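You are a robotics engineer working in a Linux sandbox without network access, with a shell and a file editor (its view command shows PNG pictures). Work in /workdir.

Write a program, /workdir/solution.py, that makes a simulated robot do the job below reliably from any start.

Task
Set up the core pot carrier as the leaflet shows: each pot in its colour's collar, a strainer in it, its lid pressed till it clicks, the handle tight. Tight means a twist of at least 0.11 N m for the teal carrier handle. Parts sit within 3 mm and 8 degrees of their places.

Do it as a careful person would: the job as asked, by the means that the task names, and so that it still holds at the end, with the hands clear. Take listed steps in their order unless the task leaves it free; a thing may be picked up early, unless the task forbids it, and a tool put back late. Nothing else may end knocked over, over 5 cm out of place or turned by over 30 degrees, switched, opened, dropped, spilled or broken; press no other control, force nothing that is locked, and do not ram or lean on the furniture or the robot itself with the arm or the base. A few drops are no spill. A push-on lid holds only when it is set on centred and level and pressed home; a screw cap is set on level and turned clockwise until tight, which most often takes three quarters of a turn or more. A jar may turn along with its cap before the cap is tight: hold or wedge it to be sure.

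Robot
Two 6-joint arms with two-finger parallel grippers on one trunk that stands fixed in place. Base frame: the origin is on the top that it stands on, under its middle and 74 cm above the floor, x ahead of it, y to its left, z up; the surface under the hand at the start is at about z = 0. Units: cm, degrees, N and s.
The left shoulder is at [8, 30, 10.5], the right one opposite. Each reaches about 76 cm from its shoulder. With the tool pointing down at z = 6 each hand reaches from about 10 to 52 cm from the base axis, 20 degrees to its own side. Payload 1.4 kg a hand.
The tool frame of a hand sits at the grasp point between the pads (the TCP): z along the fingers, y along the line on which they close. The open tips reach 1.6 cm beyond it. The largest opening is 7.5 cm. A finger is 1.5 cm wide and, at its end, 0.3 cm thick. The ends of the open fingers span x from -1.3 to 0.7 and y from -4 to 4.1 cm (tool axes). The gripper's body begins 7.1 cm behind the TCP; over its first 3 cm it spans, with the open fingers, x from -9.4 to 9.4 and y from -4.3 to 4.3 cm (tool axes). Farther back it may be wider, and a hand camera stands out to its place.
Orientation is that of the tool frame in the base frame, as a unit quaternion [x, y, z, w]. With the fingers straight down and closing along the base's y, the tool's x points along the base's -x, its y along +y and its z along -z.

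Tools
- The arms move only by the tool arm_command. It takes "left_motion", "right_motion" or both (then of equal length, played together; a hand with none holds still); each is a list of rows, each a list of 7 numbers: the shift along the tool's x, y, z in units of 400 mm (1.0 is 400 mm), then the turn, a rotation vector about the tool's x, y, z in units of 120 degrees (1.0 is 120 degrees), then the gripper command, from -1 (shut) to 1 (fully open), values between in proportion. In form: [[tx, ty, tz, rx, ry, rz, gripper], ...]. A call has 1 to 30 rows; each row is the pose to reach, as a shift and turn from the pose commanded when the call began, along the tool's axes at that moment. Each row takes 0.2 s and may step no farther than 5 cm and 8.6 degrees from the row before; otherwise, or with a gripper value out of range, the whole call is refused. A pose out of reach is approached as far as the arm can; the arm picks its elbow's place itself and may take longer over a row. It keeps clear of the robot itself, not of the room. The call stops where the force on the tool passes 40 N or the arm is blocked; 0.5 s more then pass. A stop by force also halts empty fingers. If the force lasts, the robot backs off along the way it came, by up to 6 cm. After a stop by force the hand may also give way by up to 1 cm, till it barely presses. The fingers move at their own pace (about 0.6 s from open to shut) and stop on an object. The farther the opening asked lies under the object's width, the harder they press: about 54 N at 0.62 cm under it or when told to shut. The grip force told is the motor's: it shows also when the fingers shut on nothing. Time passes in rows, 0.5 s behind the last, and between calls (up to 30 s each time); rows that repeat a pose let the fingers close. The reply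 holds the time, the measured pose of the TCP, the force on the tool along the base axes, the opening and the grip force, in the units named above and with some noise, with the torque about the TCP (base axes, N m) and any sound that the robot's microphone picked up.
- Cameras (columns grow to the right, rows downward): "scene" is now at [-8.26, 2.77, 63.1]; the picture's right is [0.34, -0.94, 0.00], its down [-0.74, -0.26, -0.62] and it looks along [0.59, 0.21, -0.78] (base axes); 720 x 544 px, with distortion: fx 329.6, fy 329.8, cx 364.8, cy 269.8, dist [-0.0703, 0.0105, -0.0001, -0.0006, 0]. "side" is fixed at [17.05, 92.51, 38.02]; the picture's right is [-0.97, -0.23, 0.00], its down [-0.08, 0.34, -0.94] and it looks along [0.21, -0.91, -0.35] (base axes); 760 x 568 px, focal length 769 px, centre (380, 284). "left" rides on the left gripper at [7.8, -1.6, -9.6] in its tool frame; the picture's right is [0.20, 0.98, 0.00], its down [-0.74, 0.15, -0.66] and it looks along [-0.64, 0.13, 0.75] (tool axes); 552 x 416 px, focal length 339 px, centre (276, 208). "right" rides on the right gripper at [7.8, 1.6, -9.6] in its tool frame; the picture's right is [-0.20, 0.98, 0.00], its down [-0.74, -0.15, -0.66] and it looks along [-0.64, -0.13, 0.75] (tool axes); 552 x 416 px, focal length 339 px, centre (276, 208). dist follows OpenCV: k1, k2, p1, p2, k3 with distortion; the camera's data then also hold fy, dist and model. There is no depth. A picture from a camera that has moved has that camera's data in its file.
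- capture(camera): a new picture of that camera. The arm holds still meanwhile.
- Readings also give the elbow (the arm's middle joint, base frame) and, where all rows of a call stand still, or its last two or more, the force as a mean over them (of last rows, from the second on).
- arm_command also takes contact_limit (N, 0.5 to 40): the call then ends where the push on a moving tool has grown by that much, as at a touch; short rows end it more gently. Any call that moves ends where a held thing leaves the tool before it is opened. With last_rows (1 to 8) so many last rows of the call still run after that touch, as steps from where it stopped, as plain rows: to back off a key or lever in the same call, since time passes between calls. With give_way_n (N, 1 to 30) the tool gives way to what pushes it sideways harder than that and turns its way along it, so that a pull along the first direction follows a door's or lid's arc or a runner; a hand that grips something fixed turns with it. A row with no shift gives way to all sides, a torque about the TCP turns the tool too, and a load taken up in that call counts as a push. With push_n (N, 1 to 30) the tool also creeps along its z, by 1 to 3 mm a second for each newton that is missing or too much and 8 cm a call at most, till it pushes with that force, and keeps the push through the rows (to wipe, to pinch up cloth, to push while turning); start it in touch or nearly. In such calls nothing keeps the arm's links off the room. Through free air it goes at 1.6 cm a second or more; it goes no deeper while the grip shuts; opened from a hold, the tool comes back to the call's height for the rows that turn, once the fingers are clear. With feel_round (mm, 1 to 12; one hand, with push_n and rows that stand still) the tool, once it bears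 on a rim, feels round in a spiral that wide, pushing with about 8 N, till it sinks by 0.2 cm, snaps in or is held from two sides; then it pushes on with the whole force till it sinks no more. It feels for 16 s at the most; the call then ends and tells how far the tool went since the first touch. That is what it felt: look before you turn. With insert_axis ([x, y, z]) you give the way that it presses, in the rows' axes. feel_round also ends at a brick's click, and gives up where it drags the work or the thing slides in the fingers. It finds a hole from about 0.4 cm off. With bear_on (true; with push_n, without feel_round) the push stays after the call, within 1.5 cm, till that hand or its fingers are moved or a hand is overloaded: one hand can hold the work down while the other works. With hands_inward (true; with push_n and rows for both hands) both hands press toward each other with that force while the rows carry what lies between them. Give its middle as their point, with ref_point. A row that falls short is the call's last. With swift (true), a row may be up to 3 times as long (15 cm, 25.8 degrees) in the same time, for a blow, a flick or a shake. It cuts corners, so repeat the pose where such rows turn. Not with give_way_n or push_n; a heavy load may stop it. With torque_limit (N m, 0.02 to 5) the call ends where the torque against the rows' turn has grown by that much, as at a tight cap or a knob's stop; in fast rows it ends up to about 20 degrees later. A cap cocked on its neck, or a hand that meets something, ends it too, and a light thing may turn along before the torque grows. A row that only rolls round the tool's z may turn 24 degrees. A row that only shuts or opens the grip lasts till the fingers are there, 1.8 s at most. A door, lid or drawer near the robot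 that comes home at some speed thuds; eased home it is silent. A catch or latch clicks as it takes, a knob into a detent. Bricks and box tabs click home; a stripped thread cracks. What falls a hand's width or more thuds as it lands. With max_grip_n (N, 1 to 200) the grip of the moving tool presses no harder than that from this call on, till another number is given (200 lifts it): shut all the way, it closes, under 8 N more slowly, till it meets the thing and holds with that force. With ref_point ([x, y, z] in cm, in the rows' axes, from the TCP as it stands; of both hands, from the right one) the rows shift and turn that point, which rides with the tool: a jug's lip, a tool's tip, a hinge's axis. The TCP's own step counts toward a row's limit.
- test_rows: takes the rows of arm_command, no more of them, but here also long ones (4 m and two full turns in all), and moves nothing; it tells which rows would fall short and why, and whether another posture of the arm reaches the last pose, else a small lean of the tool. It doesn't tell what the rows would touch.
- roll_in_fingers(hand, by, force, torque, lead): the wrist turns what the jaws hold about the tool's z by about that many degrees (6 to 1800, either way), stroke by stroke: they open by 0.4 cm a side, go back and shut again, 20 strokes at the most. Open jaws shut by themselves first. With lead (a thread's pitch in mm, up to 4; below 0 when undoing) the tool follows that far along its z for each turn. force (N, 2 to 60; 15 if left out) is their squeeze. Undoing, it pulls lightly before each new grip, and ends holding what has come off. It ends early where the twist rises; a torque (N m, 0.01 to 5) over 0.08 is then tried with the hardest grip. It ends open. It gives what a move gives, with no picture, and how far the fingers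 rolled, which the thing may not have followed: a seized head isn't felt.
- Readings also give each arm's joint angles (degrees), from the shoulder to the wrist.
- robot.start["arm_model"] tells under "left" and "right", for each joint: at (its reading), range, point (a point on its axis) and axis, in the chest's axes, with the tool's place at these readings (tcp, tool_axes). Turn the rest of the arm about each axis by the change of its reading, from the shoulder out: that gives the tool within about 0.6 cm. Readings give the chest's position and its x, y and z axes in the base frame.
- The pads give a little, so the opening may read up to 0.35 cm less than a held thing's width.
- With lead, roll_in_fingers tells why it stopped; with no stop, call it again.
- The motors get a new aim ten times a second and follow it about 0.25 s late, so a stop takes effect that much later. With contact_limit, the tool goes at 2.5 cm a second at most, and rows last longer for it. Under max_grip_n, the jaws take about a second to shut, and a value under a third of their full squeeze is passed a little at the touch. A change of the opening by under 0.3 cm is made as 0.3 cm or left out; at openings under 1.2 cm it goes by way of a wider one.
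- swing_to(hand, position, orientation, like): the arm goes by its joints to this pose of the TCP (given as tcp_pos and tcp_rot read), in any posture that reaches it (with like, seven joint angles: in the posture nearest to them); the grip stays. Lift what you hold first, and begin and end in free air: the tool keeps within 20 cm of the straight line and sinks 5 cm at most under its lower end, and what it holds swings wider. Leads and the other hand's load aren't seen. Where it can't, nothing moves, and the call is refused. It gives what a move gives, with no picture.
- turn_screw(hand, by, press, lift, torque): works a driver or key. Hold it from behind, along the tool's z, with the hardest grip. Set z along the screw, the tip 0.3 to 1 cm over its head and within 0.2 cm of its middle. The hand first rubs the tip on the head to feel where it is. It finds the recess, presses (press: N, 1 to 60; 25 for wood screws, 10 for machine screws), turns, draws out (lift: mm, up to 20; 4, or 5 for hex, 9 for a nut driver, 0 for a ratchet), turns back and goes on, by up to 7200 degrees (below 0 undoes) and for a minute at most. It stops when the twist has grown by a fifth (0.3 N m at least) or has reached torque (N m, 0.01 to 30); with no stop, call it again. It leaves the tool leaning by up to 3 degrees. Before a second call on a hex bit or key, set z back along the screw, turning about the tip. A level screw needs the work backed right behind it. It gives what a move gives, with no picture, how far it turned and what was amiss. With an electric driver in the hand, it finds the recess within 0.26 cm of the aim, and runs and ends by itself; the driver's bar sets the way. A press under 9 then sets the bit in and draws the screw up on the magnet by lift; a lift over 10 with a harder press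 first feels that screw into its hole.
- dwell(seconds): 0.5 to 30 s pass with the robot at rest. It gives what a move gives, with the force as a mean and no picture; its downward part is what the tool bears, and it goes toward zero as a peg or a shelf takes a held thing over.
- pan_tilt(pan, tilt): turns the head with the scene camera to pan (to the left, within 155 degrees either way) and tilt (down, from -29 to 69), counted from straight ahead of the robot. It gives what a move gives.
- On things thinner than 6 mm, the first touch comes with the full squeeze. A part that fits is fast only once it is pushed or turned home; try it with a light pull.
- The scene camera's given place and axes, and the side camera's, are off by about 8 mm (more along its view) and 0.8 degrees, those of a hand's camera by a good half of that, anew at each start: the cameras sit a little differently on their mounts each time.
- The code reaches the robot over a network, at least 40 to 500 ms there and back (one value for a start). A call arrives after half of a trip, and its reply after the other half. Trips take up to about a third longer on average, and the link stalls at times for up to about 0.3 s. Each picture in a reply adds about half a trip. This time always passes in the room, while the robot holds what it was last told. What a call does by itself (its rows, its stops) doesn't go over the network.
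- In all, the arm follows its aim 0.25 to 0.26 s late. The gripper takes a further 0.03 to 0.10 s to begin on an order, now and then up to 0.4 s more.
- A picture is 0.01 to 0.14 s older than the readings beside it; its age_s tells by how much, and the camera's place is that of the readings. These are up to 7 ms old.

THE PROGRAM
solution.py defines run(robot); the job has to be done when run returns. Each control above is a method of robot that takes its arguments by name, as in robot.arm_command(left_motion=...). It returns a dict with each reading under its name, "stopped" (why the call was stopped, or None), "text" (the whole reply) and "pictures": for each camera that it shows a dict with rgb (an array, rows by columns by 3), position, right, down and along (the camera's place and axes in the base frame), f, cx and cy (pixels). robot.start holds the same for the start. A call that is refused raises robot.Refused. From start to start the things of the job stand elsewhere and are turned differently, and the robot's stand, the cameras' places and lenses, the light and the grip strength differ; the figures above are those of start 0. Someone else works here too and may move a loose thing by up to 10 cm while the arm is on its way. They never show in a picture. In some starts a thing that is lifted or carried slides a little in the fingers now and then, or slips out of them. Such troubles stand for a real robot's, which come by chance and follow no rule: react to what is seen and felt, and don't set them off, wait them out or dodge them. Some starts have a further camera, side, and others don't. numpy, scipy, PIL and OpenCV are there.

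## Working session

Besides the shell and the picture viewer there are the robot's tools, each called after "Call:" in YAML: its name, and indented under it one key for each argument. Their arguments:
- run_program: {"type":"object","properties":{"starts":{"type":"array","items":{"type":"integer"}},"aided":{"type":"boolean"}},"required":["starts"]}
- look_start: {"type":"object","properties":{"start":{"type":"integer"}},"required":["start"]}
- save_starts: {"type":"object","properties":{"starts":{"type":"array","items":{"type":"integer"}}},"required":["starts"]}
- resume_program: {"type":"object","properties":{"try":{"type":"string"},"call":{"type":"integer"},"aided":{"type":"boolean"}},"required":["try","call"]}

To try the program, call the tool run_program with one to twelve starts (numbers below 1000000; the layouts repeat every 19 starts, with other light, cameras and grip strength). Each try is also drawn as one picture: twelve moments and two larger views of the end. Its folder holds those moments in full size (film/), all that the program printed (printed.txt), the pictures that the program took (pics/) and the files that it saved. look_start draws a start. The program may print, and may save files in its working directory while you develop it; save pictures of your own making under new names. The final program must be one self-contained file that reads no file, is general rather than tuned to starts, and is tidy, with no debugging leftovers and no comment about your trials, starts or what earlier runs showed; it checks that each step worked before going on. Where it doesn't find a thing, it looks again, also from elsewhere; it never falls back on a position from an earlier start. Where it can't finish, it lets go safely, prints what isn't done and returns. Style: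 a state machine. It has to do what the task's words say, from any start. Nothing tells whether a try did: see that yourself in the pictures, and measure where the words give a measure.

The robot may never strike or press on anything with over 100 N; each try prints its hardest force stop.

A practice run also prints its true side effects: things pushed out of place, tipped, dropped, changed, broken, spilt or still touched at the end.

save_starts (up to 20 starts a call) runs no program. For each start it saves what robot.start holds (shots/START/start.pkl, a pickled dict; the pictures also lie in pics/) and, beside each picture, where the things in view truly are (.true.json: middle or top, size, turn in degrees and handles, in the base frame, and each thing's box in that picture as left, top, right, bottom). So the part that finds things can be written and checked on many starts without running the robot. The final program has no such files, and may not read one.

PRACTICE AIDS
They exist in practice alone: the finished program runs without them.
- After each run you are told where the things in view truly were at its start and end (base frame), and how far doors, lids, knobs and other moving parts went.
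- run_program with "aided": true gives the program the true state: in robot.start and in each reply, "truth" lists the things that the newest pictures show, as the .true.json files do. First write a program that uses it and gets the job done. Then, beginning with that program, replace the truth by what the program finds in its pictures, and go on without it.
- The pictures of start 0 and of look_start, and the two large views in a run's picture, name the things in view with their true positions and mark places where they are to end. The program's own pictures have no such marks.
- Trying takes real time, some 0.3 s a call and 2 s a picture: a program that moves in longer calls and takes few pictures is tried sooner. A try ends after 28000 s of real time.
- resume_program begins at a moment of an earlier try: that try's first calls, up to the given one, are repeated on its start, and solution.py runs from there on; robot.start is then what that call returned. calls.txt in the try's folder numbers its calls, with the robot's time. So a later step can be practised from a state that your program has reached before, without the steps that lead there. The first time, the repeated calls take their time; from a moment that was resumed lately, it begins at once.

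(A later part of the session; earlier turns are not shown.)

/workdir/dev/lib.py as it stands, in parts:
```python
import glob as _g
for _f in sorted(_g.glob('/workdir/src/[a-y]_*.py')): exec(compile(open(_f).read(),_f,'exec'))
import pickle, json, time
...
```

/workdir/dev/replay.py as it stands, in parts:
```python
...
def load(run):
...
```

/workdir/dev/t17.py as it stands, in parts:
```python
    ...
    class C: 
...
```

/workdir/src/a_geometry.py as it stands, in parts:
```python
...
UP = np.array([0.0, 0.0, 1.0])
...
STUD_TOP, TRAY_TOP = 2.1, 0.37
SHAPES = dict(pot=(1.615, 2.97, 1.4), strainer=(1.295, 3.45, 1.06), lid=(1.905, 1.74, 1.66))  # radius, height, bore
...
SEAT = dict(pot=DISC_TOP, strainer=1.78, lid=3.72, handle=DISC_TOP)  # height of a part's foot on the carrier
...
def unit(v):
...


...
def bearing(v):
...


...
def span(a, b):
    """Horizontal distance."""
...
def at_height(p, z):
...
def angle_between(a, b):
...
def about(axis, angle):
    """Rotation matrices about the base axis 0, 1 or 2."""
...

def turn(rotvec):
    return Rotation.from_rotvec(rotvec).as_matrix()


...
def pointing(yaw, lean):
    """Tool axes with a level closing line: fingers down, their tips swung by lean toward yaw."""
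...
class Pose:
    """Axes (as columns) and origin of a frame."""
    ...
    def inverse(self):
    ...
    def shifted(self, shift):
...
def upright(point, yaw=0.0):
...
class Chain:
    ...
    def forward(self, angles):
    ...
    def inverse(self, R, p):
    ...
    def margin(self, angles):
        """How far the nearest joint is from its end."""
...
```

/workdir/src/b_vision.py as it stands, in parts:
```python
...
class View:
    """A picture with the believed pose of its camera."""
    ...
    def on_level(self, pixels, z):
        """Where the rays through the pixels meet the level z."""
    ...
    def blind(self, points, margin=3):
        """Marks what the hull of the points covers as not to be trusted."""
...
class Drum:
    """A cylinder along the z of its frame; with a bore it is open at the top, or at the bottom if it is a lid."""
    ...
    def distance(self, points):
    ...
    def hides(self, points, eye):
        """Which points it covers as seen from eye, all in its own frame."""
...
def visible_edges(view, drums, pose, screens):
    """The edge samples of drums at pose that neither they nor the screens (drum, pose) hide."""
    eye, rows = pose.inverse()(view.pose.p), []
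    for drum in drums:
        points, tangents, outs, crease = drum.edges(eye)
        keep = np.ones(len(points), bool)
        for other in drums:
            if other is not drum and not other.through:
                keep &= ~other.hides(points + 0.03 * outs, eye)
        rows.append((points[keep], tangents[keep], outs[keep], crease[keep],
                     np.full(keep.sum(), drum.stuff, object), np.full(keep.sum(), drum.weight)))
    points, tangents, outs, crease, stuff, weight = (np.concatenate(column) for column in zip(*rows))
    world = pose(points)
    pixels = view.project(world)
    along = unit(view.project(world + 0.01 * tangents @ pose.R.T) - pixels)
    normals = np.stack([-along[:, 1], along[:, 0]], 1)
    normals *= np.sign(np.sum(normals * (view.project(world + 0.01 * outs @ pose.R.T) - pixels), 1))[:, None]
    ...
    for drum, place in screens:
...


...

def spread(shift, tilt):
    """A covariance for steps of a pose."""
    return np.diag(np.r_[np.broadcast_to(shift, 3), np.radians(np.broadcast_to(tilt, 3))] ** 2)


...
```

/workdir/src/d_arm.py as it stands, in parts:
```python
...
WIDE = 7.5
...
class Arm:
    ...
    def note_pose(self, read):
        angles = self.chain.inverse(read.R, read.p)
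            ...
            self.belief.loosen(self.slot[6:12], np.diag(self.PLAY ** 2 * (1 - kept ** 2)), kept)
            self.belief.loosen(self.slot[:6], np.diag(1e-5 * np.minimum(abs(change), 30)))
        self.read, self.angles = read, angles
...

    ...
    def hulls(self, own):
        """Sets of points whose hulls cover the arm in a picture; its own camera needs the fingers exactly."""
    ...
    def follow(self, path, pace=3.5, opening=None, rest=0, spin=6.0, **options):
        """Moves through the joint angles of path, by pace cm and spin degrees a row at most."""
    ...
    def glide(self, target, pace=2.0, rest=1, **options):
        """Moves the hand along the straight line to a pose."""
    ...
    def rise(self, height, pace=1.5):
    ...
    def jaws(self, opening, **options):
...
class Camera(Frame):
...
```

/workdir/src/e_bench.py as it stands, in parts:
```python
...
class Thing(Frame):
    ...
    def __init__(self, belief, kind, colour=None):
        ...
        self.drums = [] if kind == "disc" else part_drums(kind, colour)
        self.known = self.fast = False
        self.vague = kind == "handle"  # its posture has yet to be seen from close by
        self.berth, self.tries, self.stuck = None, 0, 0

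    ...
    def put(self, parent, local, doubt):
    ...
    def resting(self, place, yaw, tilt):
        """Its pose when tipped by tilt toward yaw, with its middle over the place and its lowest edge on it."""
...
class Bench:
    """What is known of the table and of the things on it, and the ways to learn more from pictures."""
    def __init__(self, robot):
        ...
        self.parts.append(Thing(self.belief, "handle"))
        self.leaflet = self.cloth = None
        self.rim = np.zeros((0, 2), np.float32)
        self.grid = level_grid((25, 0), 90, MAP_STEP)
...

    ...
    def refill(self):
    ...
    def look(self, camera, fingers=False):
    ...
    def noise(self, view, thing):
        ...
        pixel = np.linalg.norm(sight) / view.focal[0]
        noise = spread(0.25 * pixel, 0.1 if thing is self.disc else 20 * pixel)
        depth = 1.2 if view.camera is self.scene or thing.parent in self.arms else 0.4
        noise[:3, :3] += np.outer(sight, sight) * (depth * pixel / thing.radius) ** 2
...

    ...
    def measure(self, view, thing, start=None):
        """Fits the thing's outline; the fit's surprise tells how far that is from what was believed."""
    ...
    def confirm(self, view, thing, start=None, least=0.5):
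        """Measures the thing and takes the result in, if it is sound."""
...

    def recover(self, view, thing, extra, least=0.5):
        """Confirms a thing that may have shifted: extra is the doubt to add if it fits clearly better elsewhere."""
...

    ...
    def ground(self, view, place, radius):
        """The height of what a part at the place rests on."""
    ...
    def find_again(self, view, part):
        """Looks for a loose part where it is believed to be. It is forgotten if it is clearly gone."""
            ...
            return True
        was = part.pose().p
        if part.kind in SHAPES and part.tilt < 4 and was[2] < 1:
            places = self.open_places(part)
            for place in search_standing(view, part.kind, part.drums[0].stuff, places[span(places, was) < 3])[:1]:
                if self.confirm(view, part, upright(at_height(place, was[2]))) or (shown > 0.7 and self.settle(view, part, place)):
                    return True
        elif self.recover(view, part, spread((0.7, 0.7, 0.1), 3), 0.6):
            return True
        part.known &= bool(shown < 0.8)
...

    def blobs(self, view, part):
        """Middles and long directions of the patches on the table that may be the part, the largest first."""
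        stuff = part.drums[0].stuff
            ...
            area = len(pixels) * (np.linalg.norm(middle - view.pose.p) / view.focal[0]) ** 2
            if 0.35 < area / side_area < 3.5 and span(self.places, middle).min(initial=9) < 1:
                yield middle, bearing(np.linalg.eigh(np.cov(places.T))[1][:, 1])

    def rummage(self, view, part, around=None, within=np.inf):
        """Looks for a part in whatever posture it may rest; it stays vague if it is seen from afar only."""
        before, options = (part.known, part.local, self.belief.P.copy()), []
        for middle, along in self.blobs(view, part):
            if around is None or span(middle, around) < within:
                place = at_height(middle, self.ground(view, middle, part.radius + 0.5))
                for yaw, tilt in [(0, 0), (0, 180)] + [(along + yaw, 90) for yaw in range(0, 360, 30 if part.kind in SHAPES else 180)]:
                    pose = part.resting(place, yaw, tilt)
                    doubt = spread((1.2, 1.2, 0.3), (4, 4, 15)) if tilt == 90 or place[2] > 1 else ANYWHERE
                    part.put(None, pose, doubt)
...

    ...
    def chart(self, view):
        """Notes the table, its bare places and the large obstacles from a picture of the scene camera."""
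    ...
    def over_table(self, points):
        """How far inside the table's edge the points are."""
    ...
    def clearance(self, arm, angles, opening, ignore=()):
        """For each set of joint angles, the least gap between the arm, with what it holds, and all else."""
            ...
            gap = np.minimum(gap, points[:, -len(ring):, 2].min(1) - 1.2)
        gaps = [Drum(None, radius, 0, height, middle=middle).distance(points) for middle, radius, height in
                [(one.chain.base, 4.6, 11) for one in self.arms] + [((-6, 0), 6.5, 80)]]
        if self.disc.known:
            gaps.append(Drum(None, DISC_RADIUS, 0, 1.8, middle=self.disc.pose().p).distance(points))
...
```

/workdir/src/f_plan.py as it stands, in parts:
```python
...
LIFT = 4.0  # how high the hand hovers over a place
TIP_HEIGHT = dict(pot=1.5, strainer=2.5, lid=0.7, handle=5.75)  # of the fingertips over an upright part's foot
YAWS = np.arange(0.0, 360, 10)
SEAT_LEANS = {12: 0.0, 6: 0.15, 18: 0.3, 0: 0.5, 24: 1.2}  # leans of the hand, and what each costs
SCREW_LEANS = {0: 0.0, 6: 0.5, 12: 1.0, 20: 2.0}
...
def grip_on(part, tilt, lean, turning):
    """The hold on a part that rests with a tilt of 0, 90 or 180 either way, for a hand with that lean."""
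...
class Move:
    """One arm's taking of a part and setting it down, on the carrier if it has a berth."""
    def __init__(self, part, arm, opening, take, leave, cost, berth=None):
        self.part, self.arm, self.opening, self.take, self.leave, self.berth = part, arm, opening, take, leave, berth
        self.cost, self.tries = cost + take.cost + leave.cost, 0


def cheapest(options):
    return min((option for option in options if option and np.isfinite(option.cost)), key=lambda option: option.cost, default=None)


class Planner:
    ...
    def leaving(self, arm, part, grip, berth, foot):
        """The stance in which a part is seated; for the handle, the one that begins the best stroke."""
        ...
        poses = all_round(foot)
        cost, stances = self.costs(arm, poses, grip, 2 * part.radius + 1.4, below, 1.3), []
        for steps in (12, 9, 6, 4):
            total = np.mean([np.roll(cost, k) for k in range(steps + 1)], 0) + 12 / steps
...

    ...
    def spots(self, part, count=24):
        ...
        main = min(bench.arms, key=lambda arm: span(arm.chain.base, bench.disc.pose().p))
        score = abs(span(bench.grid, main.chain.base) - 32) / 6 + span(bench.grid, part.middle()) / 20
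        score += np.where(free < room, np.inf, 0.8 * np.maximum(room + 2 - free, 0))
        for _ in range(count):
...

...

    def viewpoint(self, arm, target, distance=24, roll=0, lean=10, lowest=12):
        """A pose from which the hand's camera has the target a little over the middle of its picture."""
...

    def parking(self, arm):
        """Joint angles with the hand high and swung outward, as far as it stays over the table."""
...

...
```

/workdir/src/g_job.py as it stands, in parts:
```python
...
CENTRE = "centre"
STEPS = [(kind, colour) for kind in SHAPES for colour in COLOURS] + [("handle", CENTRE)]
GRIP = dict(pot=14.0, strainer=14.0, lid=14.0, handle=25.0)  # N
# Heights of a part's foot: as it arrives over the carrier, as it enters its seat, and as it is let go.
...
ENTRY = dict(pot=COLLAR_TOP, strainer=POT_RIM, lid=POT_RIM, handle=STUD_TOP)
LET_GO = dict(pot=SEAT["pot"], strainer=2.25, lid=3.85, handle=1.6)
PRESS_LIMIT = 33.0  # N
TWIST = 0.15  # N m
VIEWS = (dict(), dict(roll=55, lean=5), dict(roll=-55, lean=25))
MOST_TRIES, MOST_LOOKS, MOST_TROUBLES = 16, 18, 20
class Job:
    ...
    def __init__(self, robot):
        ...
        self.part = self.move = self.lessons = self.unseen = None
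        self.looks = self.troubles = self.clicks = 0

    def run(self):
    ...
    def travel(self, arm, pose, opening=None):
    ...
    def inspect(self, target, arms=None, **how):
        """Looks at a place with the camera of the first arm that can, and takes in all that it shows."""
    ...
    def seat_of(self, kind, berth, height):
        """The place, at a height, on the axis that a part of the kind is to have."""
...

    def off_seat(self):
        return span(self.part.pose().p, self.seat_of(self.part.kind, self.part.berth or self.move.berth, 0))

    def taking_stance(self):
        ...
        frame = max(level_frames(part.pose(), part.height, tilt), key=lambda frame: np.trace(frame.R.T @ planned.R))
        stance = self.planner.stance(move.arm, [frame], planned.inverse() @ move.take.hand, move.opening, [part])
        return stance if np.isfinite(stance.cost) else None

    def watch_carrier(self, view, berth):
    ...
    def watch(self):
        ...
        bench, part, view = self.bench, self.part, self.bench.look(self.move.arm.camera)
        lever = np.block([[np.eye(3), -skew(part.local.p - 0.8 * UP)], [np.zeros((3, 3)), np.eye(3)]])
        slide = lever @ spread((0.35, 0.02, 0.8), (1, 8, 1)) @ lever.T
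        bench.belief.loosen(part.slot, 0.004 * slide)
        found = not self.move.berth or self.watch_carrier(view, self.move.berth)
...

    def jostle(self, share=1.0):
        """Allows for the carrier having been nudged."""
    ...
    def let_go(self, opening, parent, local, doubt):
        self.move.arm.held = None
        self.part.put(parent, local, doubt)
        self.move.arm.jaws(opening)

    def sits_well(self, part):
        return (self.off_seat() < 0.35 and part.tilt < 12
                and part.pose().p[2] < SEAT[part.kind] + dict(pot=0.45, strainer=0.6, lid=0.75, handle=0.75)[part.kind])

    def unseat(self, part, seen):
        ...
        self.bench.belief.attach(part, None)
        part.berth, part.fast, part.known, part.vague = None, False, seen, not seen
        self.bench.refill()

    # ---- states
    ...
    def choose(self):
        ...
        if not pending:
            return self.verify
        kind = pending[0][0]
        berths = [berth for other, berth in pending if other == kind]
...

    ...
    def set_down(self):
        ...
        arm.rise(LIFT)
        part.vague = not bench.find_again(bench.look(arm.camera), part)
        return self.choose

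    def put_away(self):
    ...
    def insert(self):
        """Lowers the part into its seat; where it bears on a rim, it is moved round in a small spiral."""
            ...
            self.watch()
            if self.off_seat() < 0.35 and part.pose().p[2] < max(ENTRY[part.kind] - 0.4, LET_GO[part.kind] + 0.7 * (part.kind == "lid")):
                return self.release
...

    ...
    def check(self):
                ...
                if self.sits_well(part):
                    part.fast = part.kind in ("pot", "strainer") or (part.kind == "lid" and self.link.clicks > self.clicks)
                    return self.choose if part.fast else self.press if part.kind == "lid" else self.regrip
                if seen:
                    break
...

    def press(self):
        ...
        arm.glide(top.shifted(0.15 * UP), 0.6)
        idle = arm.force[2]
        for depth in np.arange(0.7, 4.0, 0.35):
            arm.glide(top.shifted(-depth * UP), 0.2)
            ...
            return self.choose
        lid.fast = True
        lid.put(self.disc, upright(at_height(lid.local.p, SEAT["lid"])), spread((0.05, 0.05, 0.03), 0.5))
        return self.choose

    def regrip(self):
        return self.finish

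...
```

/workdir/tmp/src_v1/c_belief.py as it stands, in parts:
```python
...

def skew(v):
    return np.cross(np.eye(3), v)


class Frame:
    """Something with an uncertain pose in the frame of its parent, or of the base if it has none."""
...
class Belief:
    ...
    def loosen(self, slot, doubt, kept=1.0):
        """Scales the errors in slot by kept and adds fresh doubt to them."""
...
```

View /workdir/tmp/a.png

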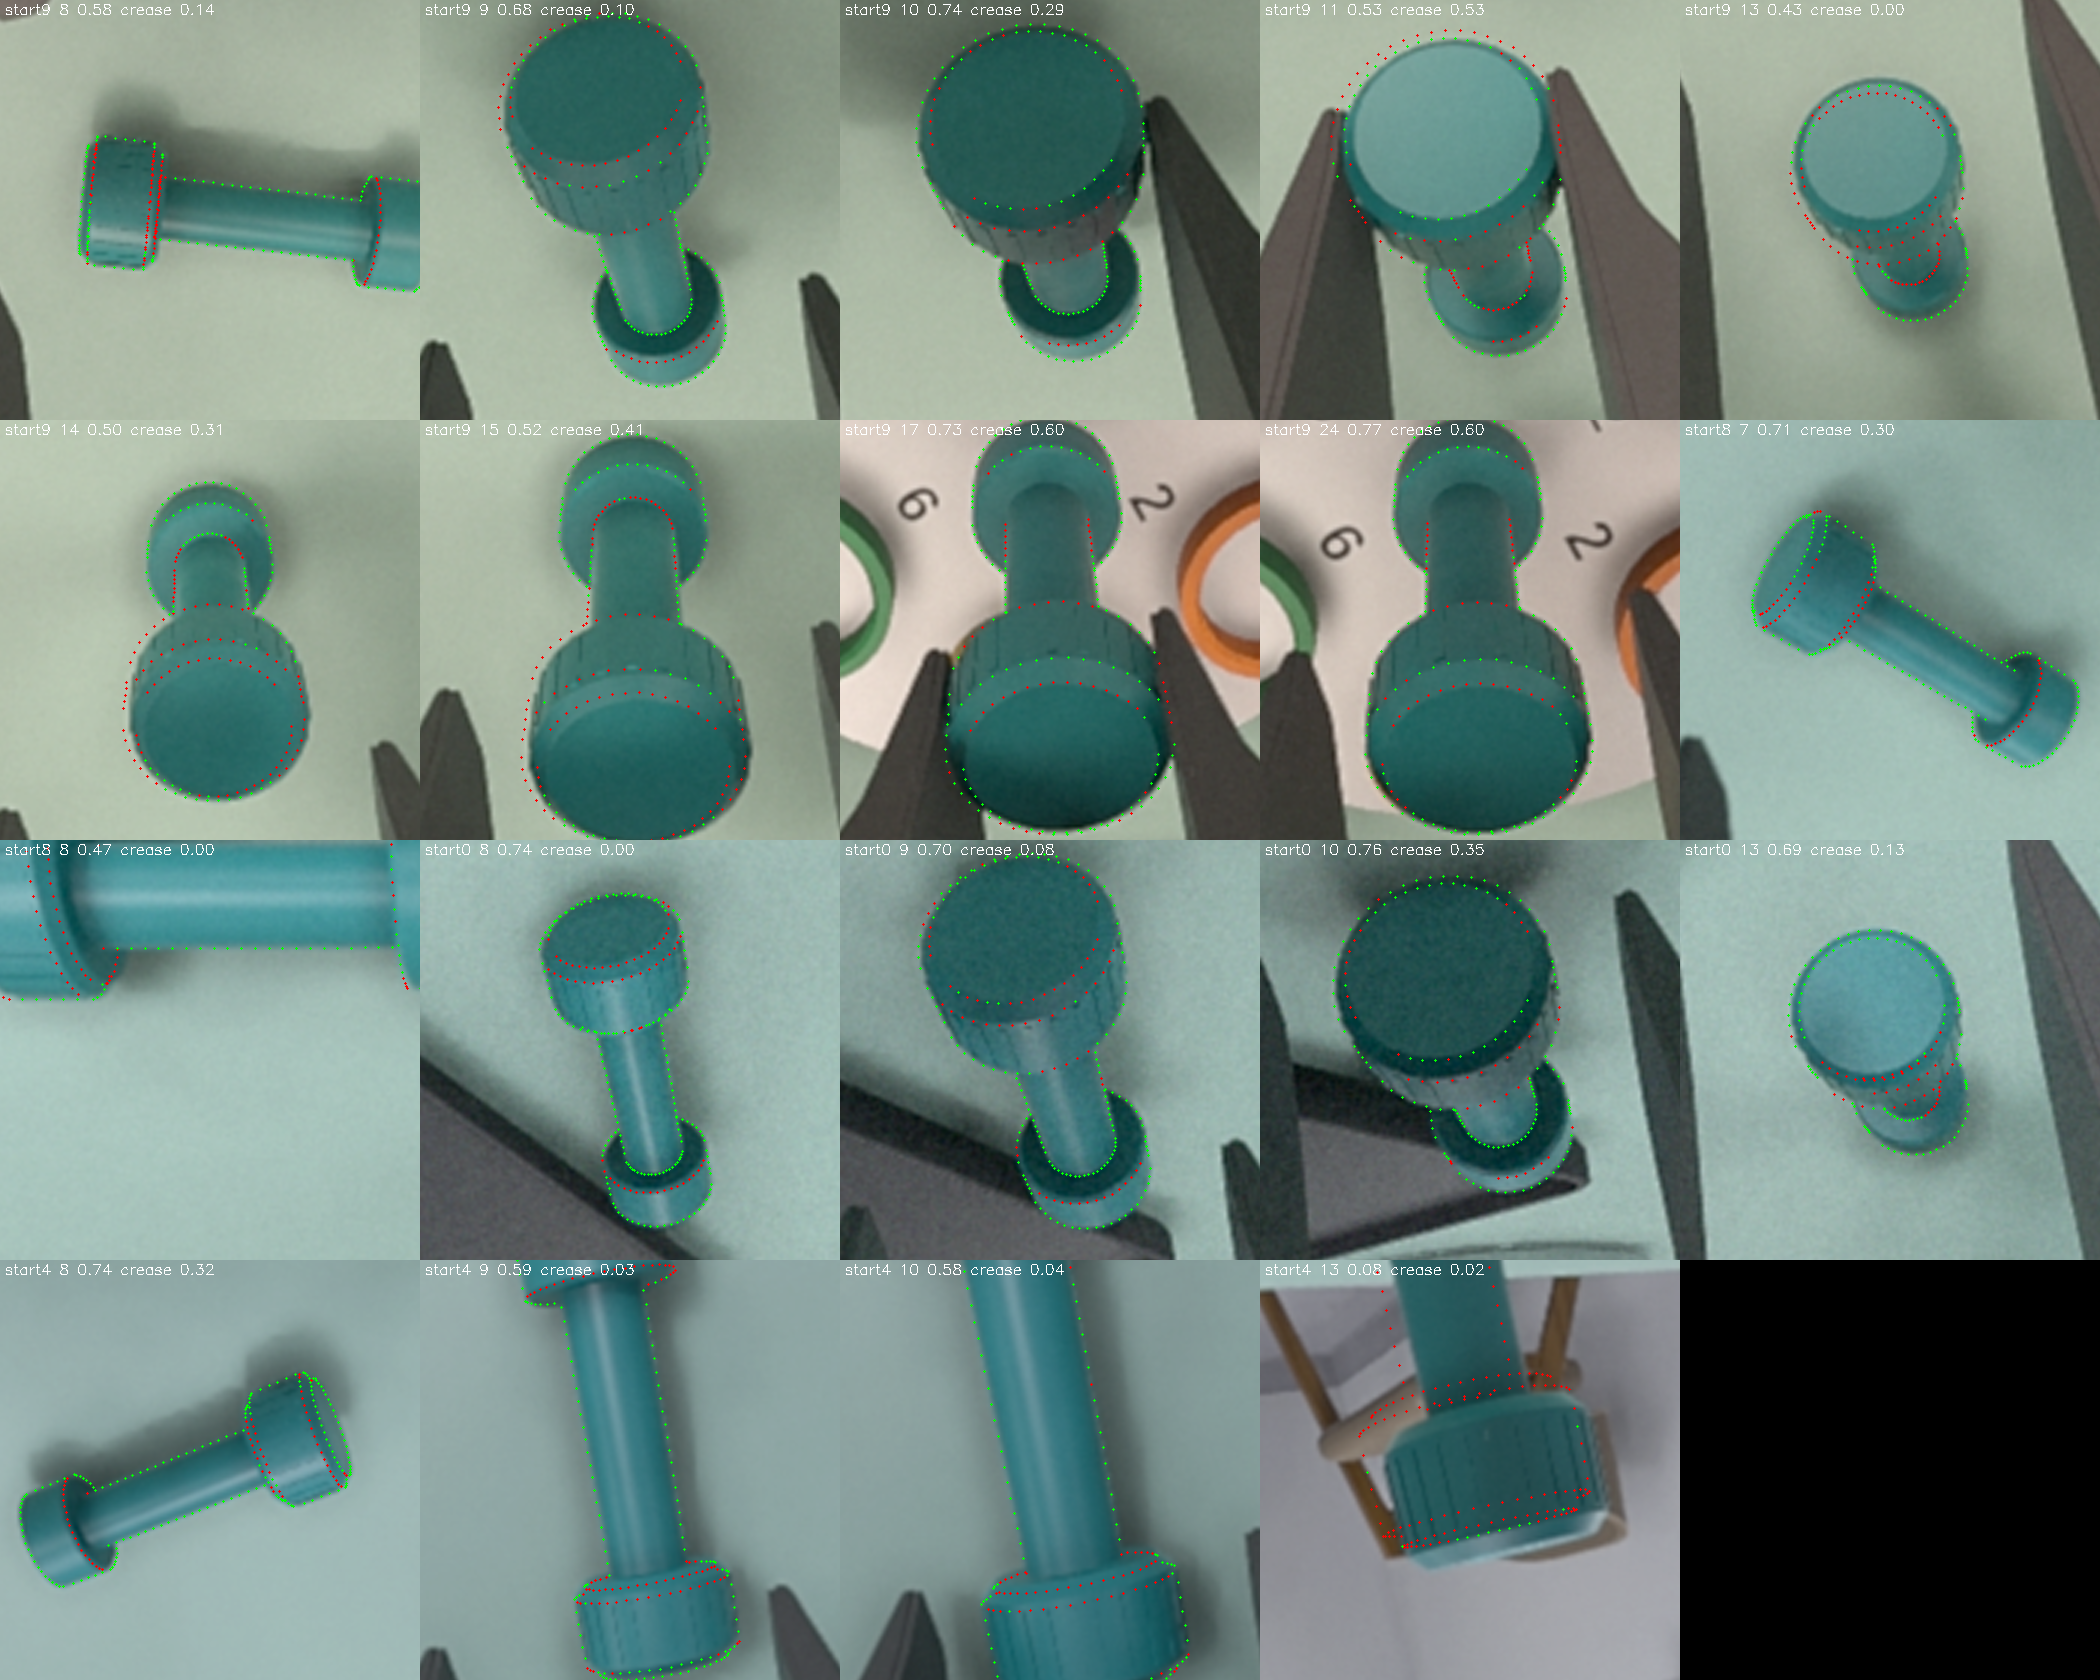

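```bash
cd /workdir && cp -r src tmp/src_v2 && cat > tmp/ed1.py <<'E'
import re
def sub(f,a,b,n=1):
    s=open(f).read(); assert s.count(a)>=1,(f,a); assert n!=1 or s.count(a)==1,(f,a,s.count(a)); open(f,'w').write(s.replace(a,b))
V,D,B,P,J=['/workdir/src/'+x+'.py' for x in('b_vision','d_arm','e_bench','f_plan','g_job')]
E
cat > tmp/ed2.py <<'E'
exec(open('/workdir/tmp/ed1.py').read())
sub(V,'''                keep &= ~other.hides(points + 0.03 * outs, eye)
''','''                keep &= ~other.hides(points + 0.03 * outs, eye)
            if other is not drum and other.stuff == drum.stuff:  # no edge shows against its own colour
                keep &= ~crease & ~other.hides(points + 0.08 * outs, 2 * points - eye)
''')
sub(V,'''def spread(shift, tilt):
    """A covariance for steps of a pose."""
    return np.diag(np.r_[np.broadcast_to(shift, 3), np.radians(np.broadcast_to(tilt, 3))] ** 2)
''','''def spread(shift, tilt, pivot=(0, 0, 0)):
    """A covariance for steps of a pose that tilts about a pivot, which is given from its origin."""
    lever = np.block([[np.eye(3), skew(pivot)], [np.zeros((3, 3)), np.eye(3)]])
    return lever @ np.diag(np.r_[np.broadcast_to(shift, 3), np.radians(np.broadcast_to(tilt, 3))] ** 2) @ lever.T
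''')
sub('/workdir/src/c_belief.py','''def skew(v):
    return np.cross(np.eye(3), v)


''','')
sub('/workdir/src/a_geometry.py','''def turn(rotvec):''','''def skew(v):
    return np.cross(np.eye(3), v)


def turn(rotvec):''')
sub(D,'1e-5 * np.minimum','1e-4 * np.minimum')
sub(B,'''        self.known = self.fast = False
''','''        self.known = self.fast = False
        self.home = False  # it has clicked, or has been turned tight
''')
sub(B,'''        noise = spread(0.25 * pixel, 0.1 if thing is self.disc else 20 * pixel)
''','''        tilt = 0.1 if thing is self.disc else 60 * pixel / max(thing.height, 2 * thing.radius)
        noise = spread(0.25 * pixel, tilt, thing.middle() - thing.pose().p)
''')
sub(B,'''        was = part.pose().p
        if part.kind in SHAPES and part.tilt < 4 and was[2] < 1:
''','''        was = part.pose().p
        stands = part.tilt < 4 and was[2] < 1
        if stands and part.kind in SHAPES:
''')
sub(B,'''        elif self.recover(view, part, spread((0.7, 0.7, 0.1), 3), 0.6):
''','''        elif self.recover(view, part, spread((1, 1, 0.01), 0.02) if stands else spread((1, 1, 0.1), 3), 0.6):
''')
sub(B,'''        """Middles and long directions of the patches on the table that may be the part, the largest first."""''',
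'''        """Middle pixels and long directions of the patches on the table that may be the part, the largest first."""''')
sub(B,'''            if 0.35 < area / side_area < 3.5 and span(self.places, middle).min(initial=9) < 1:
                yield middle, bearing(np.linalg.eigh(np.cov(places.T))[1][:, 1])
''','''            if 0.35 < area / side_area < 3.5 and span(self.places, middle).min(initial=9) < part.height / 2:
                yield pixels.mean(0), bearing(np.linalg.eigh(np.cov(places.T))[1][:, 1])
''')
sub(B,'''        for middle, along in self.blobs(view, part):
            if around is None or span(middle, around) < within:
                place = at_height(middle, self.ground(view, middle, part.radius + 0.5))
                for yaw, tilt in [(0, 0), (0, 180)] + [(along + yaw, 90) for yaw in range(0, 360, 30 if part.kind in SHAPES else 180)]:
                    pose = part.resting(place, yaw, tilt)
''','''        for pixel, along in self.blobs(view, part):
            lying = [(along + yaw, 90) for yaw in range(0, 360, 30 if part.kind in SHAPES else 180)]
            for yaw, tilt in [(0, 0), (0, 180)] + lying:
                middle = view.on_level(pixel, TRAY_TOP / 2 + (part.radius if tilt == 90 else part.height / 2))
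                if around is None or span(middle, around) < within:
                    place = at_height(middle, self.ground(view, middle, part.radius + 0.5))
                    pose = part.resting(place, yaw, tilt)
''')
sub(B,'''        gaps = [Drum(None, radius, 0, height, middle=middle).distance(points) for middle, radius, height in
                [(one.chain.base, 4.6, 11) for one in self.arms] + [((-6, 0), 6.5, 80)]]
''','''        gaps = [post.distance(points) for post in self.posts]
''')
sub(B,'''        self.leaflet = self.cloth = None
''','''        self.posts = [Drum(None, 4.6, 0, 11, middle=arm.chain.base) for arm in self.arms] + [Drum(None, 6.5, 0, 80, middle=(-6, 0))]
        self.leaflet = self.cloth = None
''')
sub(P,'for steps in (12, 9, 6, 4):','for steps in (18, 15, 12, 9, 6, 4):')
sub(P,'''        score = abs(span(bench.grid, main.chain.base) - 32) / 6 + span(bench.grid, part.middle()) / 20
''','''        score = abs(span(bench.grid, main.chain.base) - 30) / 6 + np.maximum(12 - bench.over_table(bench.grid), 0) / 4
        score += (span(bench.grid, part.middle()) + span(bench.grid, bench.disc.pose().p)) / 30
''')
s=open(P).read(); a=s.index('    def viewpoint('); b=s.index('    def parking(')
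s=s[:a]+'''    def screwing(self, handle):
        """The move of an open hand to the start of a stroke on the handle, once that stands on the carrier."""
        moves = []
        for arm in self.bench.arms:
            for lean, cost in SCREW_LEANS.items():
                stance = self.leaving(arm, handle, grip_on(handle, 0, lean, False), handle.berth, handle.pose().p)
                moves.append(Move(handle, arm, KNOB_OPENING, stance, stance, cost, handle.berth))
        return cheapest(moves)

    def viewpoint(self, arm, target, distance=24, roll=0, lean=10, lowest=12):
        """A pose from which the hand's camera has the target in clear view, a little over the middle of its picture."""
        yaw, leans, away = (a.ravel() for a in np.meshgrid(YAWS, np.arange(-16, 50, 8), distance + np.arange(-4, 22, 4)))
        R = pointing(yaw, leans)
        p = target - R @ arm.mount.p - away[:, None] * (R @ arm.mount.R @ unit((0, -0.12, 1)))
        p[:, 2] = np.maximum(p[:, 2], lowest)
        angles, sight = arm.chain.inverse(R, p), target - p - R @ arm.mount.p
        ahead = np.sum(unit(sight) * (R @ arm.mount.axis), 1)
        line = target - np.linspace(0, 1, 12)[:, None, None] * sight
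        passing = np.min([post.distance(line) for post in self.bench.posts], (0, 1))
        cost = abs(away - distance) / 8 + abs(leans - lean) / 25 + abs(angles[:, 5] - roll) / 50
        cost += 60 * np.maximum(0.95 - ahead, 0) + np.maximum(5 - passing, 0)
        fits = np.flatnonzero((arm.margin(angles) > 4) & (ahead > 0.88) & (passing > 1))
        fits = fits[np.argsort(cost[fits])][:300]
        if not len(fits):
            return None
        gap = self.bench.clearance(arm, angles[fits], WIDE)
        best = fits[np.argmin(cost[fits] + np.where(gap > 1.5, 2 * np.maximum(3 - gap, 0), np.inf))]
        return Pose(R[best], p[best]) if gap.max() > 1.5 else None

'''+s[b:]
open(P,'w').write(s)
sub(P,'grip, 2 * part.radius + 1.4, below, 1.3)','grip, KNOB_OPENING, below, 1.3)')
sub(P,'''YAWS = np''','''KNOB_OPENING = 4.0
YAWS = np''')
sub(P,'''        self.cost, self.tries = cost + take.cost + leave.cost, 0
''','''        self.cost, self.tries = cost + take.cost + leave.cost, 0

    @property
    def grip(self):
        """The hand's planned pose in the part's frame."""
        return self.take.part.inverse() @ self.take.hand
''')
# ---- job
sub(J,'''PRESS_LIMIT = 33.0  # N
TWIST = 0.15  # N m
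''','''ENTERED = dict(pot=1.8, strainer=3.85, lid=4.55, handle=1.97)  # a foot under this height is in its seat
PRESS_LIMIT = 33.0  # N
SNUG, TIGHT = 0.09, 0.19  # N m over the drag of the thread and the wrist
MOST_TURNS = 12
''')
sub(J,'handle=25.0)','handle=32.0)')
sub(J,'''        self.looks = self.troubles = self.clicks = 0
''','''        self.looks = self.troubles = self.clicks = self.turns = 0
        self.drags, self.verified = [0.06], False
''')
sub(J,'''    def off_seat(self):
        return span(self.part.pose().p, self.seat_of(self.part.kind, self.part.berth or self.move.berth, 0))
''','''    def off_seat(self, part):
        return span(part.pose().p, self.seat_of(part.kind, part.berth or self.move.berth, 0))
''')
sub(J,'self.off_seat()','self.off_seat(part)',0)
sub(J,'planned.inverse() @ move.take.hand, move.opening','move.grip, move.opening')
sub(J,'''        lever = np.block([[np.eye(3), -skew(part.local.p - 0.8 * UP)], [np.zeros((3, 3)), np.eye(3)]])
        slide = lever @ spread((0.35, 0.02, 0.8), (1, 8, 1)) @ lever.T
''','''        slide = spread((0.35, 0.02, 0.8), (1, 8, 1), 0.8 * UP - part.local.p)
''')
sub(J,'''        part.berth, part.fast, part.known, part.vague = None, False, seen, not seen
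        self.bench.refill()
''','''        part.berth, part.fast, part.home, part.known, part.vague = None, False, False, seen, not seen
        self.bench.refill()

    def twisted(self):
        """How far the hand has turned clockwise since the stroke began."""
        move = self.move
        return float((bearing(move.leave.hand.R[:, 1]) - bearing(move.arm.hand.R[:, 1]) + 90) % 360 - 90)

    def twist(self, angle, push, **options):
        """Swings the hand about the carrier's axis to that angle of the stroke, aiming push cm lower."""
        arm, start, pivot = self.move.arm, self.move.leave.hand, self.disc.pose().p
        R = about(2, -np.linspace(self.twisted(), angle, 25))
        arm.follow(arm.chain.inverse(R @ start.R, pivot + R @ (start.p - pivot) - push * UP), spin=7.5, **options)
''')
sub(J,'''            return self.verify
''','''            return self.finish if self.verified else self.verify
''')
sub(J,'''        part.vague = not bench.find_again(bench.look(arm.camera), part)
''','''        bench.find_again(bench.look(arm.camera), part)
        part.vague = not part.known
''')
sub(J,'''part.pose().p[2] < max(ENTRY[part.kind] - 0.4, LET_GO[part.kind] + 0.7 * (part.kind == "lid")):''','''part.pose().p[2] < ENTERED[part.kind]:''')
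sub(J,'''            arm.held = None
            part.put(self.disc, local, spread((0.03, 0.03, 0.3), 1))
            return self.screw
        self.let_go(2 * part.radius + 0.7, self.disc, local, spread((0.06, 0.06, 0.3), 2))
''','''            arm.held, self.move.leave.hand, self.turns = None, arm.hand, 0
            part.put(self.disc, upright(at_height(local.p, part.pose().p[2])), spread((0.03, 0.03, 0.1), 1))
            return self.screw
        part.home = self.link.clicks > self.clicks
        self.let_go(2 * part.radius + 0.7, self.disc, local, spread((0.06, 0.06, 0.3), 2))
''')
sub(J,'''                    part.fast = part.kind in ("pot", "strainer") or (part.kind == "lid" and self.link.clicks > self.clicks)
                    return self.choose if part.fast else self.press if part.kind == "lid" else self.regrip
''','''                    part.home &= bool(part.pose().p[2] < SEAT[part.kind] + 0.3)
                    part.fast = part.home or part.kind in ("pot", "strainer")
                    return self.choose if part.fast else self.press if part.kind == "lid" else self.reach
''')
sub(J,'''        idle = arm.force[2]
''','''        idle, self.clicks = arm.force[2], self.link.clicks
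''')
sub(J,'''        lid.fast = True
''','''        lid.fast = lid.home = True
''')
s=open(J).read(); a=s.index('    def regrip('); b=s.index('    def recover(')
s=s[:a]+'''    def reach(self):
        """Brings an open hand down round the knob of the handle that stands on the carrier."""
        handle = self.part
        move = self.move = self.planner.screwing(handle)
        if not move or self.turns > MOST_TURNS:
            return self.finish
        self.travel(move.arm, move.take.hand.shifted(3.0 * UP), KNOB_OPENING)
        view = self.bench.look(move.arm.camera)
        if not (self.watch_carrier(view, CENTRE) and self.bench.confirm(view, handle)) or span(handle.pose().p, move.take.part.p) > 1:
            return self.choose
        move.arm.glide(move.take.hand.shifted(handle.pose().p - move.take.part.p), 1.0)
        return self.seize

    def seize(self):
        """Centres the open fingers on the knob, by sight, and grips it."""
        bench, move, handle, arm = self.bench, self.move, self.part, self.move.arm
        self.jostle(5)
        bench.belief.loosen(handle.slot, spread((0.01, 0.01, 0.06), 0.3))
        view = bench.look(arm.camera)
        if self.watch_carrier(view, CENTRE) and bench.confirm(view, handle) and self.sits_well(handle):
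            move.leave.hand = Pose(move.leave.part.R, handle.pose().p) @ move.grip
            arm.glide(move.leave.hand, 0.5)
            arm.jaws(0, max_grip_n=GRIP["handle"] if self.turns < 0.7 * MOST_TURNS else 200)
            if -0.6 < arm.opening - 2 * handle.radius < 0.3:
                return self.screw
            arm.jaws(KNOB_OPENING)
        arm.rise(LIFT)
        return self.choose

    def screw(self):
        """One clockwise stroke, which ends early where the twist rises."""
        try:
            self.twist(self.move.leave.stroke, 0.9, torque_limit=SNUG)
        except Stopped:
            return self.tighten
        self.drags.append(self.move.arm.torque[2])
        return self.regrip

    def tighten(self):
        """Turns on in small steps, bearing down so that the disc stays put, till the twist is enough."""
        begun = self.twisted()
        for angle in np.arange(begun + 3, min(begun + 50, self.move.leave.stroke + 3), 6):
            self.twist(angle, 1.5, rest=2)
            if self.move.arm.torque[2] - np.median(self.drags) > TIGHT:
                self.part.home = True
                break
        return self.regrip

    def regrip(self):
        """Lets go of the knob, and swings back for the next stroke if one is needed."""
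        arm = self.move.arm
        self.turns += max(self.twisted(), self.move.leave.stroke / 2) / 360
        self.twist(self.twisted(), 0.0, rest=1)
        arm.jaws(KNOB_OPENING)
        if self.part.home or self.turns > MOST_TURNS:
            self.jostle(8)
            arm.rise(LIFT)
            return self.check
        self.twist(0.0, 0.0, rest=1)
        return self.seize

    def verify(self):
        """Looks the finished carrier over; a lid or the handle that doesn't show in its place is checked anew."""
        doubted = [part for part in self.bench.parts if part.kind in ("lid", "handle")]
        self.verified = True
        for how in VIEWS:
            view = doubted and self.inspect(self.disc.middle(), distance=28, lowest=15, **how)
            if view:
                doubted = [part for part in doubted if not (self.bench.confirm(view, part) and self.sits_well(part))]
        for part in doubted:
            part.fast = False
        return self.choose

'''+s[b:]
open(J,'w').write(s)
E
python tmp/ed2.py && cd dev && python - <<'E'
from lib import *
# check of spread's lever: tilt about pivot leaves the pivot still
p=np.array([0,0,3.]); C=spread(0,5,p); J=np.c_[np.eye(3),-skew(p)]; print(np.abs(J@C@J.T).max())
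E
python t17.py
```

```text
8.673617379884035e-19/workdir/dev/t17.py:21: RuntimeWarning: Mean of empty slice.
  im=show(img,[pix[~hit],pix[hit]],None,3,crop=(c[0]-70,c[1]-70,c[0]+70,c[1]+70)); cv2.putText(im,'%s %d %.2f crease %.2f'%(run[4:],s['pic']['no'],hit.mean(),hit[cr].mean()),(4,14),0,0.5,(255,255,255)); ims.append(im)
numpy/_core/_methods.py:144: RuntimeWarning: invalid value encountered in scalar divide
  ret = ret.dtype.type(ret / rcount)
```

```bash
cd /workdir/dev && cat > t18.py <<'E'
# rummage on all recorded hand pictures with a loose handle
import sys; sys.path.insert(0,'/workdir/dev')
from lib import *
for run in ('011_start9','011_start8','011_start0','011_start4'):
    L=pickle.load(open(f'/workdir/runs/{run}/log.pkl','rb'))
    class Rb: start=L[0][2]
    B=Bench(Rb); B.chart(B.view(Rb.start['pictures']['scene'],B.scene)); B.places=B.grid.reshape(-1,3); H=B.parts[-1]
    for s in pickle.load(open(f'/workdir/runs/{run}/snap.pkl','rb')):
        T=[t for t in s['things'] if t[0]=='handle']
        if s['name']=='scene' or (T and T[0][3]!='loose') or s['pic']['no']<7: continue
        p=s['pic']; img=cv2.imread(p['file'])[...,::-1].copy()
        cam=Camera(B.belief,'x',None,Pose(*s['cam']),spread(0.2,0.4)); cam.balance.gains=s['gains']
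        v=View(dict(p,rgb=img),cam)
        for a,(tr,op,an) in zip(B.arms,s['arms']):
            a.true=tr; a.opening=op; a.hand=Pose(*a.chain.forward(tr))
            for h in a.hulls(a.side==s['name']): v.blind(h)
        H.known=False; ok=B.rummage(v,H)
        if ok or T:
            f=B.measure(v,H) if ok else None
            print(run,p['no'],ok,*( ('vague' if H.vague else 'sure ',H.middle().round(1),'tilt %.0f yaw %.0f sup %.2f/%d'%(H.tilt,bearing(H.pose().axis),f.support,f.count)) if ok else ()),'| was',*((Pose(*T[0][4])((0,0,3.6)).round(1),'tilt %.0f yaw %.0f'%(angle_between(T[0][4][0][:,2],UP),bearing(T[0][4][0][:,2]))) if T else ()))
E
python t18.py | cut -c1-170 | head -90
```

```text
011_start9 7 True vague [ 72.5 -19.4   1.4] tilt 93 yaw -164 sup 0.54/59 | was [  1.4 -46.1   1.4] tilt 89 yaw -62
011_start9 8 True sure  [  0.8 -45.9   1.3] tilt 90 yaw 119 sup 0.89/151 | was [  0.8 -45.9   1.3] tilt 89 yaw 118
011_start9 9 True sure  [  1.1 -45.9   1.4] tilt 89 yaw 117 sup 0.91/125 | was [  1.  -45.8   1.5] tilt 89 yaw 117
011_start9 10 False | was [  1.1 -45.8   1.4] tilt 89 yaw 117
011_start9 13 True sure  [  7.2 -62.1   3.6] tilt 0 yaw -44 sup 1.00/78 | was [  7.1 -61.9   3.6] tilt 0 yaw -32
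011_start9 14 True sure  [  7.3 -62.1   3.6] tilt 0 yaw -28 sup 0.88/105 | was [  7.1 -62.    3.6] tilt 0 yaw -34
011_start9 15 True sure  [  7.2 -62.2   3.6] tilt 0 yaw -32 sup 0.94/125 | was [  7.1 -62.1   3.6] tilt 0 yaw -34
011_start8 7 True sure  [  7.5 -47.9   1.4] tilt 89 yaw 118 sup 0.91/156 | was [  7.5 -47.9   1.3] tilt 89 yaw 118
011_start8 8 True vague [ -0.6 -40.6   1.2] tilt 93 yaw -163 sup 0.78/97 | was [ -0.4 -40.5   1.3] tilt 86 yaw -163
011_start8 9 False | was [ -0.4 -40.5   1.3] tilt 86 yaw -163
011_start8 10 False | was [ -0.4 -40.5   1.3] tilt 86 yaw -163
011_start8 11 False | was [ -0.4 -40.5   1.3] tilt 86 yaw -163
011_start8 12 False | was [ -0.4 -40.5   1.3] tilt 86 yaw -163
011_start8 13 False | was [ -0.4 -40.5   1.3] tilt 86 yaw -163
011_start8 14 False | was [ -0.4 -40.5   1.3] tilt 86 yaw -163
011_start8 15 False | was [ -0.4 -40.5   1.3] tilt 86 yaw -163
011_start8 16 False | was [ -0.4 -40.5   1.3] tilt 86 yaw -163
011_start8 17 False | was [ -0.4 -40.5   1.3] tilt 86 yaw -163
011_start8 18 False | was [ -0.4 -40.5   1.3] tilt 86 yaw -163
011_start8 19 False | was [ -0.4 -40.5   1.3] tilt 86 yaw -163
011_start8 20 False | was [ -0.4 -40.5   1.3] tilt 86 yaw -163
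011_start8 21 False | was [ -0.4 -40.5   1.3] tilt 86 yaw -163
011_start8 22 False | was [ -0.4 -40.5   1.3] tilt 86 yaw -163
011_start8 23 False | was [ -0.4 -40.5   1.3] tilt 86 yaw -163
011_start8 24 False | was [ -0.4 -40.5   1.3] tilt 86 yaw -163
011_start0 7 True vague [73.5 20.5  4. ] tilt 0 yaw -93 sup 0.60/157 | was [16.5 -9.1  1.4] tilt 89 yaw -122
011_start0 8 True sure  [16.1 -9.   1.4] tilt 89 yaw -122 sup 0.99/152 | was [16.1 -9.   1.4] tilt 89 yaw -122
011_start0 9 True sure  [16.2 -8.9  1.3] tilt 89 yaw -122 sup 0.89/127 | was [16.1 -8.9  1.4] tilt 89 yaw -122
011_start0 10 True sure  [15.7 -9.6  1.3] tilt 97 yaw 56 sup 0.81/73 | was [16.2 -8.9  1.3] tilt 89 yaw -122
011_start0 13 True sure  [13.5 -1.1  3.6] tilt 0 yaw 75 sup 0.99/75 | was [13.5 -1.2  3.6] tilt 0 yaw 129
011_start0 14 True sure  [14.4 -1.7  3.6] tilt 0 yaw -28 sup 0.89/115 | was
011_start0 15 True sure  [13.9 -1.2  3.6] tilt 0 yaw 38 sup 1.00/149 | was
011_start0 17 True sure  [14.1 -1.3  3.6] tilt 0 yaw 31 sup 1.00/142 | was
011_start0 18 True vague [14.2 -1.8  3.6] tilt 0 yaw -45 sup 1.00/78 | was [14.1 -1.6  3.6] tilt 0 yaw -56
011_start0 19 True sure  [14.1 -1.4  3.6] tilt 0 yaw 4 sup 0.88/142 | was
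011_start0 20 True vague [13.9 -2.7  3.6] tilt 0 yaw -63 sup 1.00/102 | was
011_start0 23 True sure  [14.1 -1.2  3.6] tilt 0 yaw -44 sup 0.99/152 | was
011_start0 24 True vague [14.1 -1.8  3.6] tilt 0 yaw -83 sup 1.00/158 | was [13.9 -5.7  1.9] tilt 82 yaw -93
011_start0 25 True sure  [14.1 -1.2  3.6] tilt 0 yaw 24 sup 1.00/152 | was
011_start0 26 False | was [13.9 -1.7  3.6] tilt 0 yaw 69
011_start0 27 True sure  [14.1 -1.2  3.6] tilt 0 yaw 9 sup 0.89/146 | was
011_start0 28 True vague [88.3 86.2  1.6] tilt 89 yaw -110 sup 0.56/96 | was
011_start0 30 True sure  [13.9 -1.1  3.6] tilt 0 yaw -16 sup 0.99/158 | was
011_start0 31 True sure  [14.  -1.2  3.6] tilt 0 yaw 4 sup 0.99/153 | was
011_start0 32 True sure  [14.2 -2.   3.6] tilt 0 yaw 6 sup 0.99/154 | was [15.7 -5.1  1.9] tilt 82 yaw -66
011_start0 33 True sure  [14.  -1.2  3.6] tilt 0 yaw 15 sup 1.00/150 | was
011_start0 34 True vague [91.5 41.5  1.6] tilt 91 yaw 31 sup 0.95/64 | was
011_start0 36 True sure  [14.1 -1.3  3.6] tilt 0 yaw 3 sup 0.89/142 | was
011_start0 38 True sure  [14.1 -2.3  3.6] tilt 0 yaw -64 sup 0.99/145 | was
011_start0 41 True sure  [14.  -1.1  3.6] tilt 0 yaw -24 sup 0.99/158 | was
011_start0 42 True sure  [14.1 -1.2  3.6] tilt 0 yaw 9 sup 0.88/150 | was
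011_start4 7 False | was [ -1.7 -46.7   1.3] tilt 89 yaw -34
011_start4 8 True sure  [ -2.5 -47.1   1.5] tilt 88 yaw -34 sup 0.99/154 | was [ -2.6 -47.1   1.4] tilt 89 yaw -34
011_start4 9 True sure  [ -2.4 -47.    1.4] tilt 89 yaw -34 sup 0.92/155 | was [ -2.4 -47.    1.6] tilt 89 yaw -34
011_start4 10 True sure  [ -2.4 -47.    1.4] tilt 90 yaw -34 sup 0.89/147 | was [ -2.4 -46.9   1.6] tilt 89 yaw -34
011_start4 13 False | was [ -1.1 -61.4   3.6] tilt 0 yaw 0
011_start4 14 True sure  [ -0.7 -62.4   3.6] tilt 0 yaw 33 sup 0.99/156 | was
011_start4 15 True sure  [ -1.  -62.5   3.6] tilt 0 yaw 21 sup 1.00/149 | was
011_start4 17 True sure  [ -1.4 -62.6   3.6] tilt 0 yaw 46 sup 0.99/150 | was
011_start4 18 True sure  [ -1.2 -62.6   3.6] tilt 0 yaw 94 sup 0.99/139 | was
011_start4 19 True vague [ -0.5 -62.1   3.6] tilt 0 yaw -49 sup 0.98/158 | was [ -2.  -64.4   3.6] tilt 0 yaw -118
011_start4 20 True sure  [ -1.6 -61.9   3.6] tilt 0 yaw 97 sup 0.99/137 | was
011_start4 21 True sure  [ -1.7 -61.7   3.6] tilt 0 yaw 88 sup 0.98/134 | was
011_start4 27 True sure  [ -0.9 -62.4   3.6] tilt 0 yaw 40 sup 0.99/153 | was
011_start4 28 True sure  [ -0.7 -62.5   3.6] tilt 0 yaw 20 sup 0.99/154 | was
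011_start4 29 True sure  [ -1.4 -62.2   3.6] tilt 0 yaw 91 sup 0.98/135 | was
011_start4 30 True vague [ -1.2 -62.3   3.6] tilt 180 yaw -26 sup 0.99/77 | was [ -2.3 -65.2   0.9] tilt 96 yaw 67
011_start4 31 True sure  [ -1.4 -62.1   3.6] tilt 0 yaw 71 sup 0.97/135 | was
011_start4 33 True sure  [ -1.9 -62.    3.6] tilt 0 yaw 105 sup 0.99/150 | was
011_start4 34 True sure  [ -1.5 -62.    3.6] tilt 0 yaw 64 sup 0.88/88 | was
011_start4 38 True sure  [ -0.6 -62.4   3.6] tilt 0 yaw 42 sup 1.00/153 | was
011_start4 39 True sure  [ -1.1 -62.3   3.6] tilt 0 yaw 131 sup 1.00/152 | was
```

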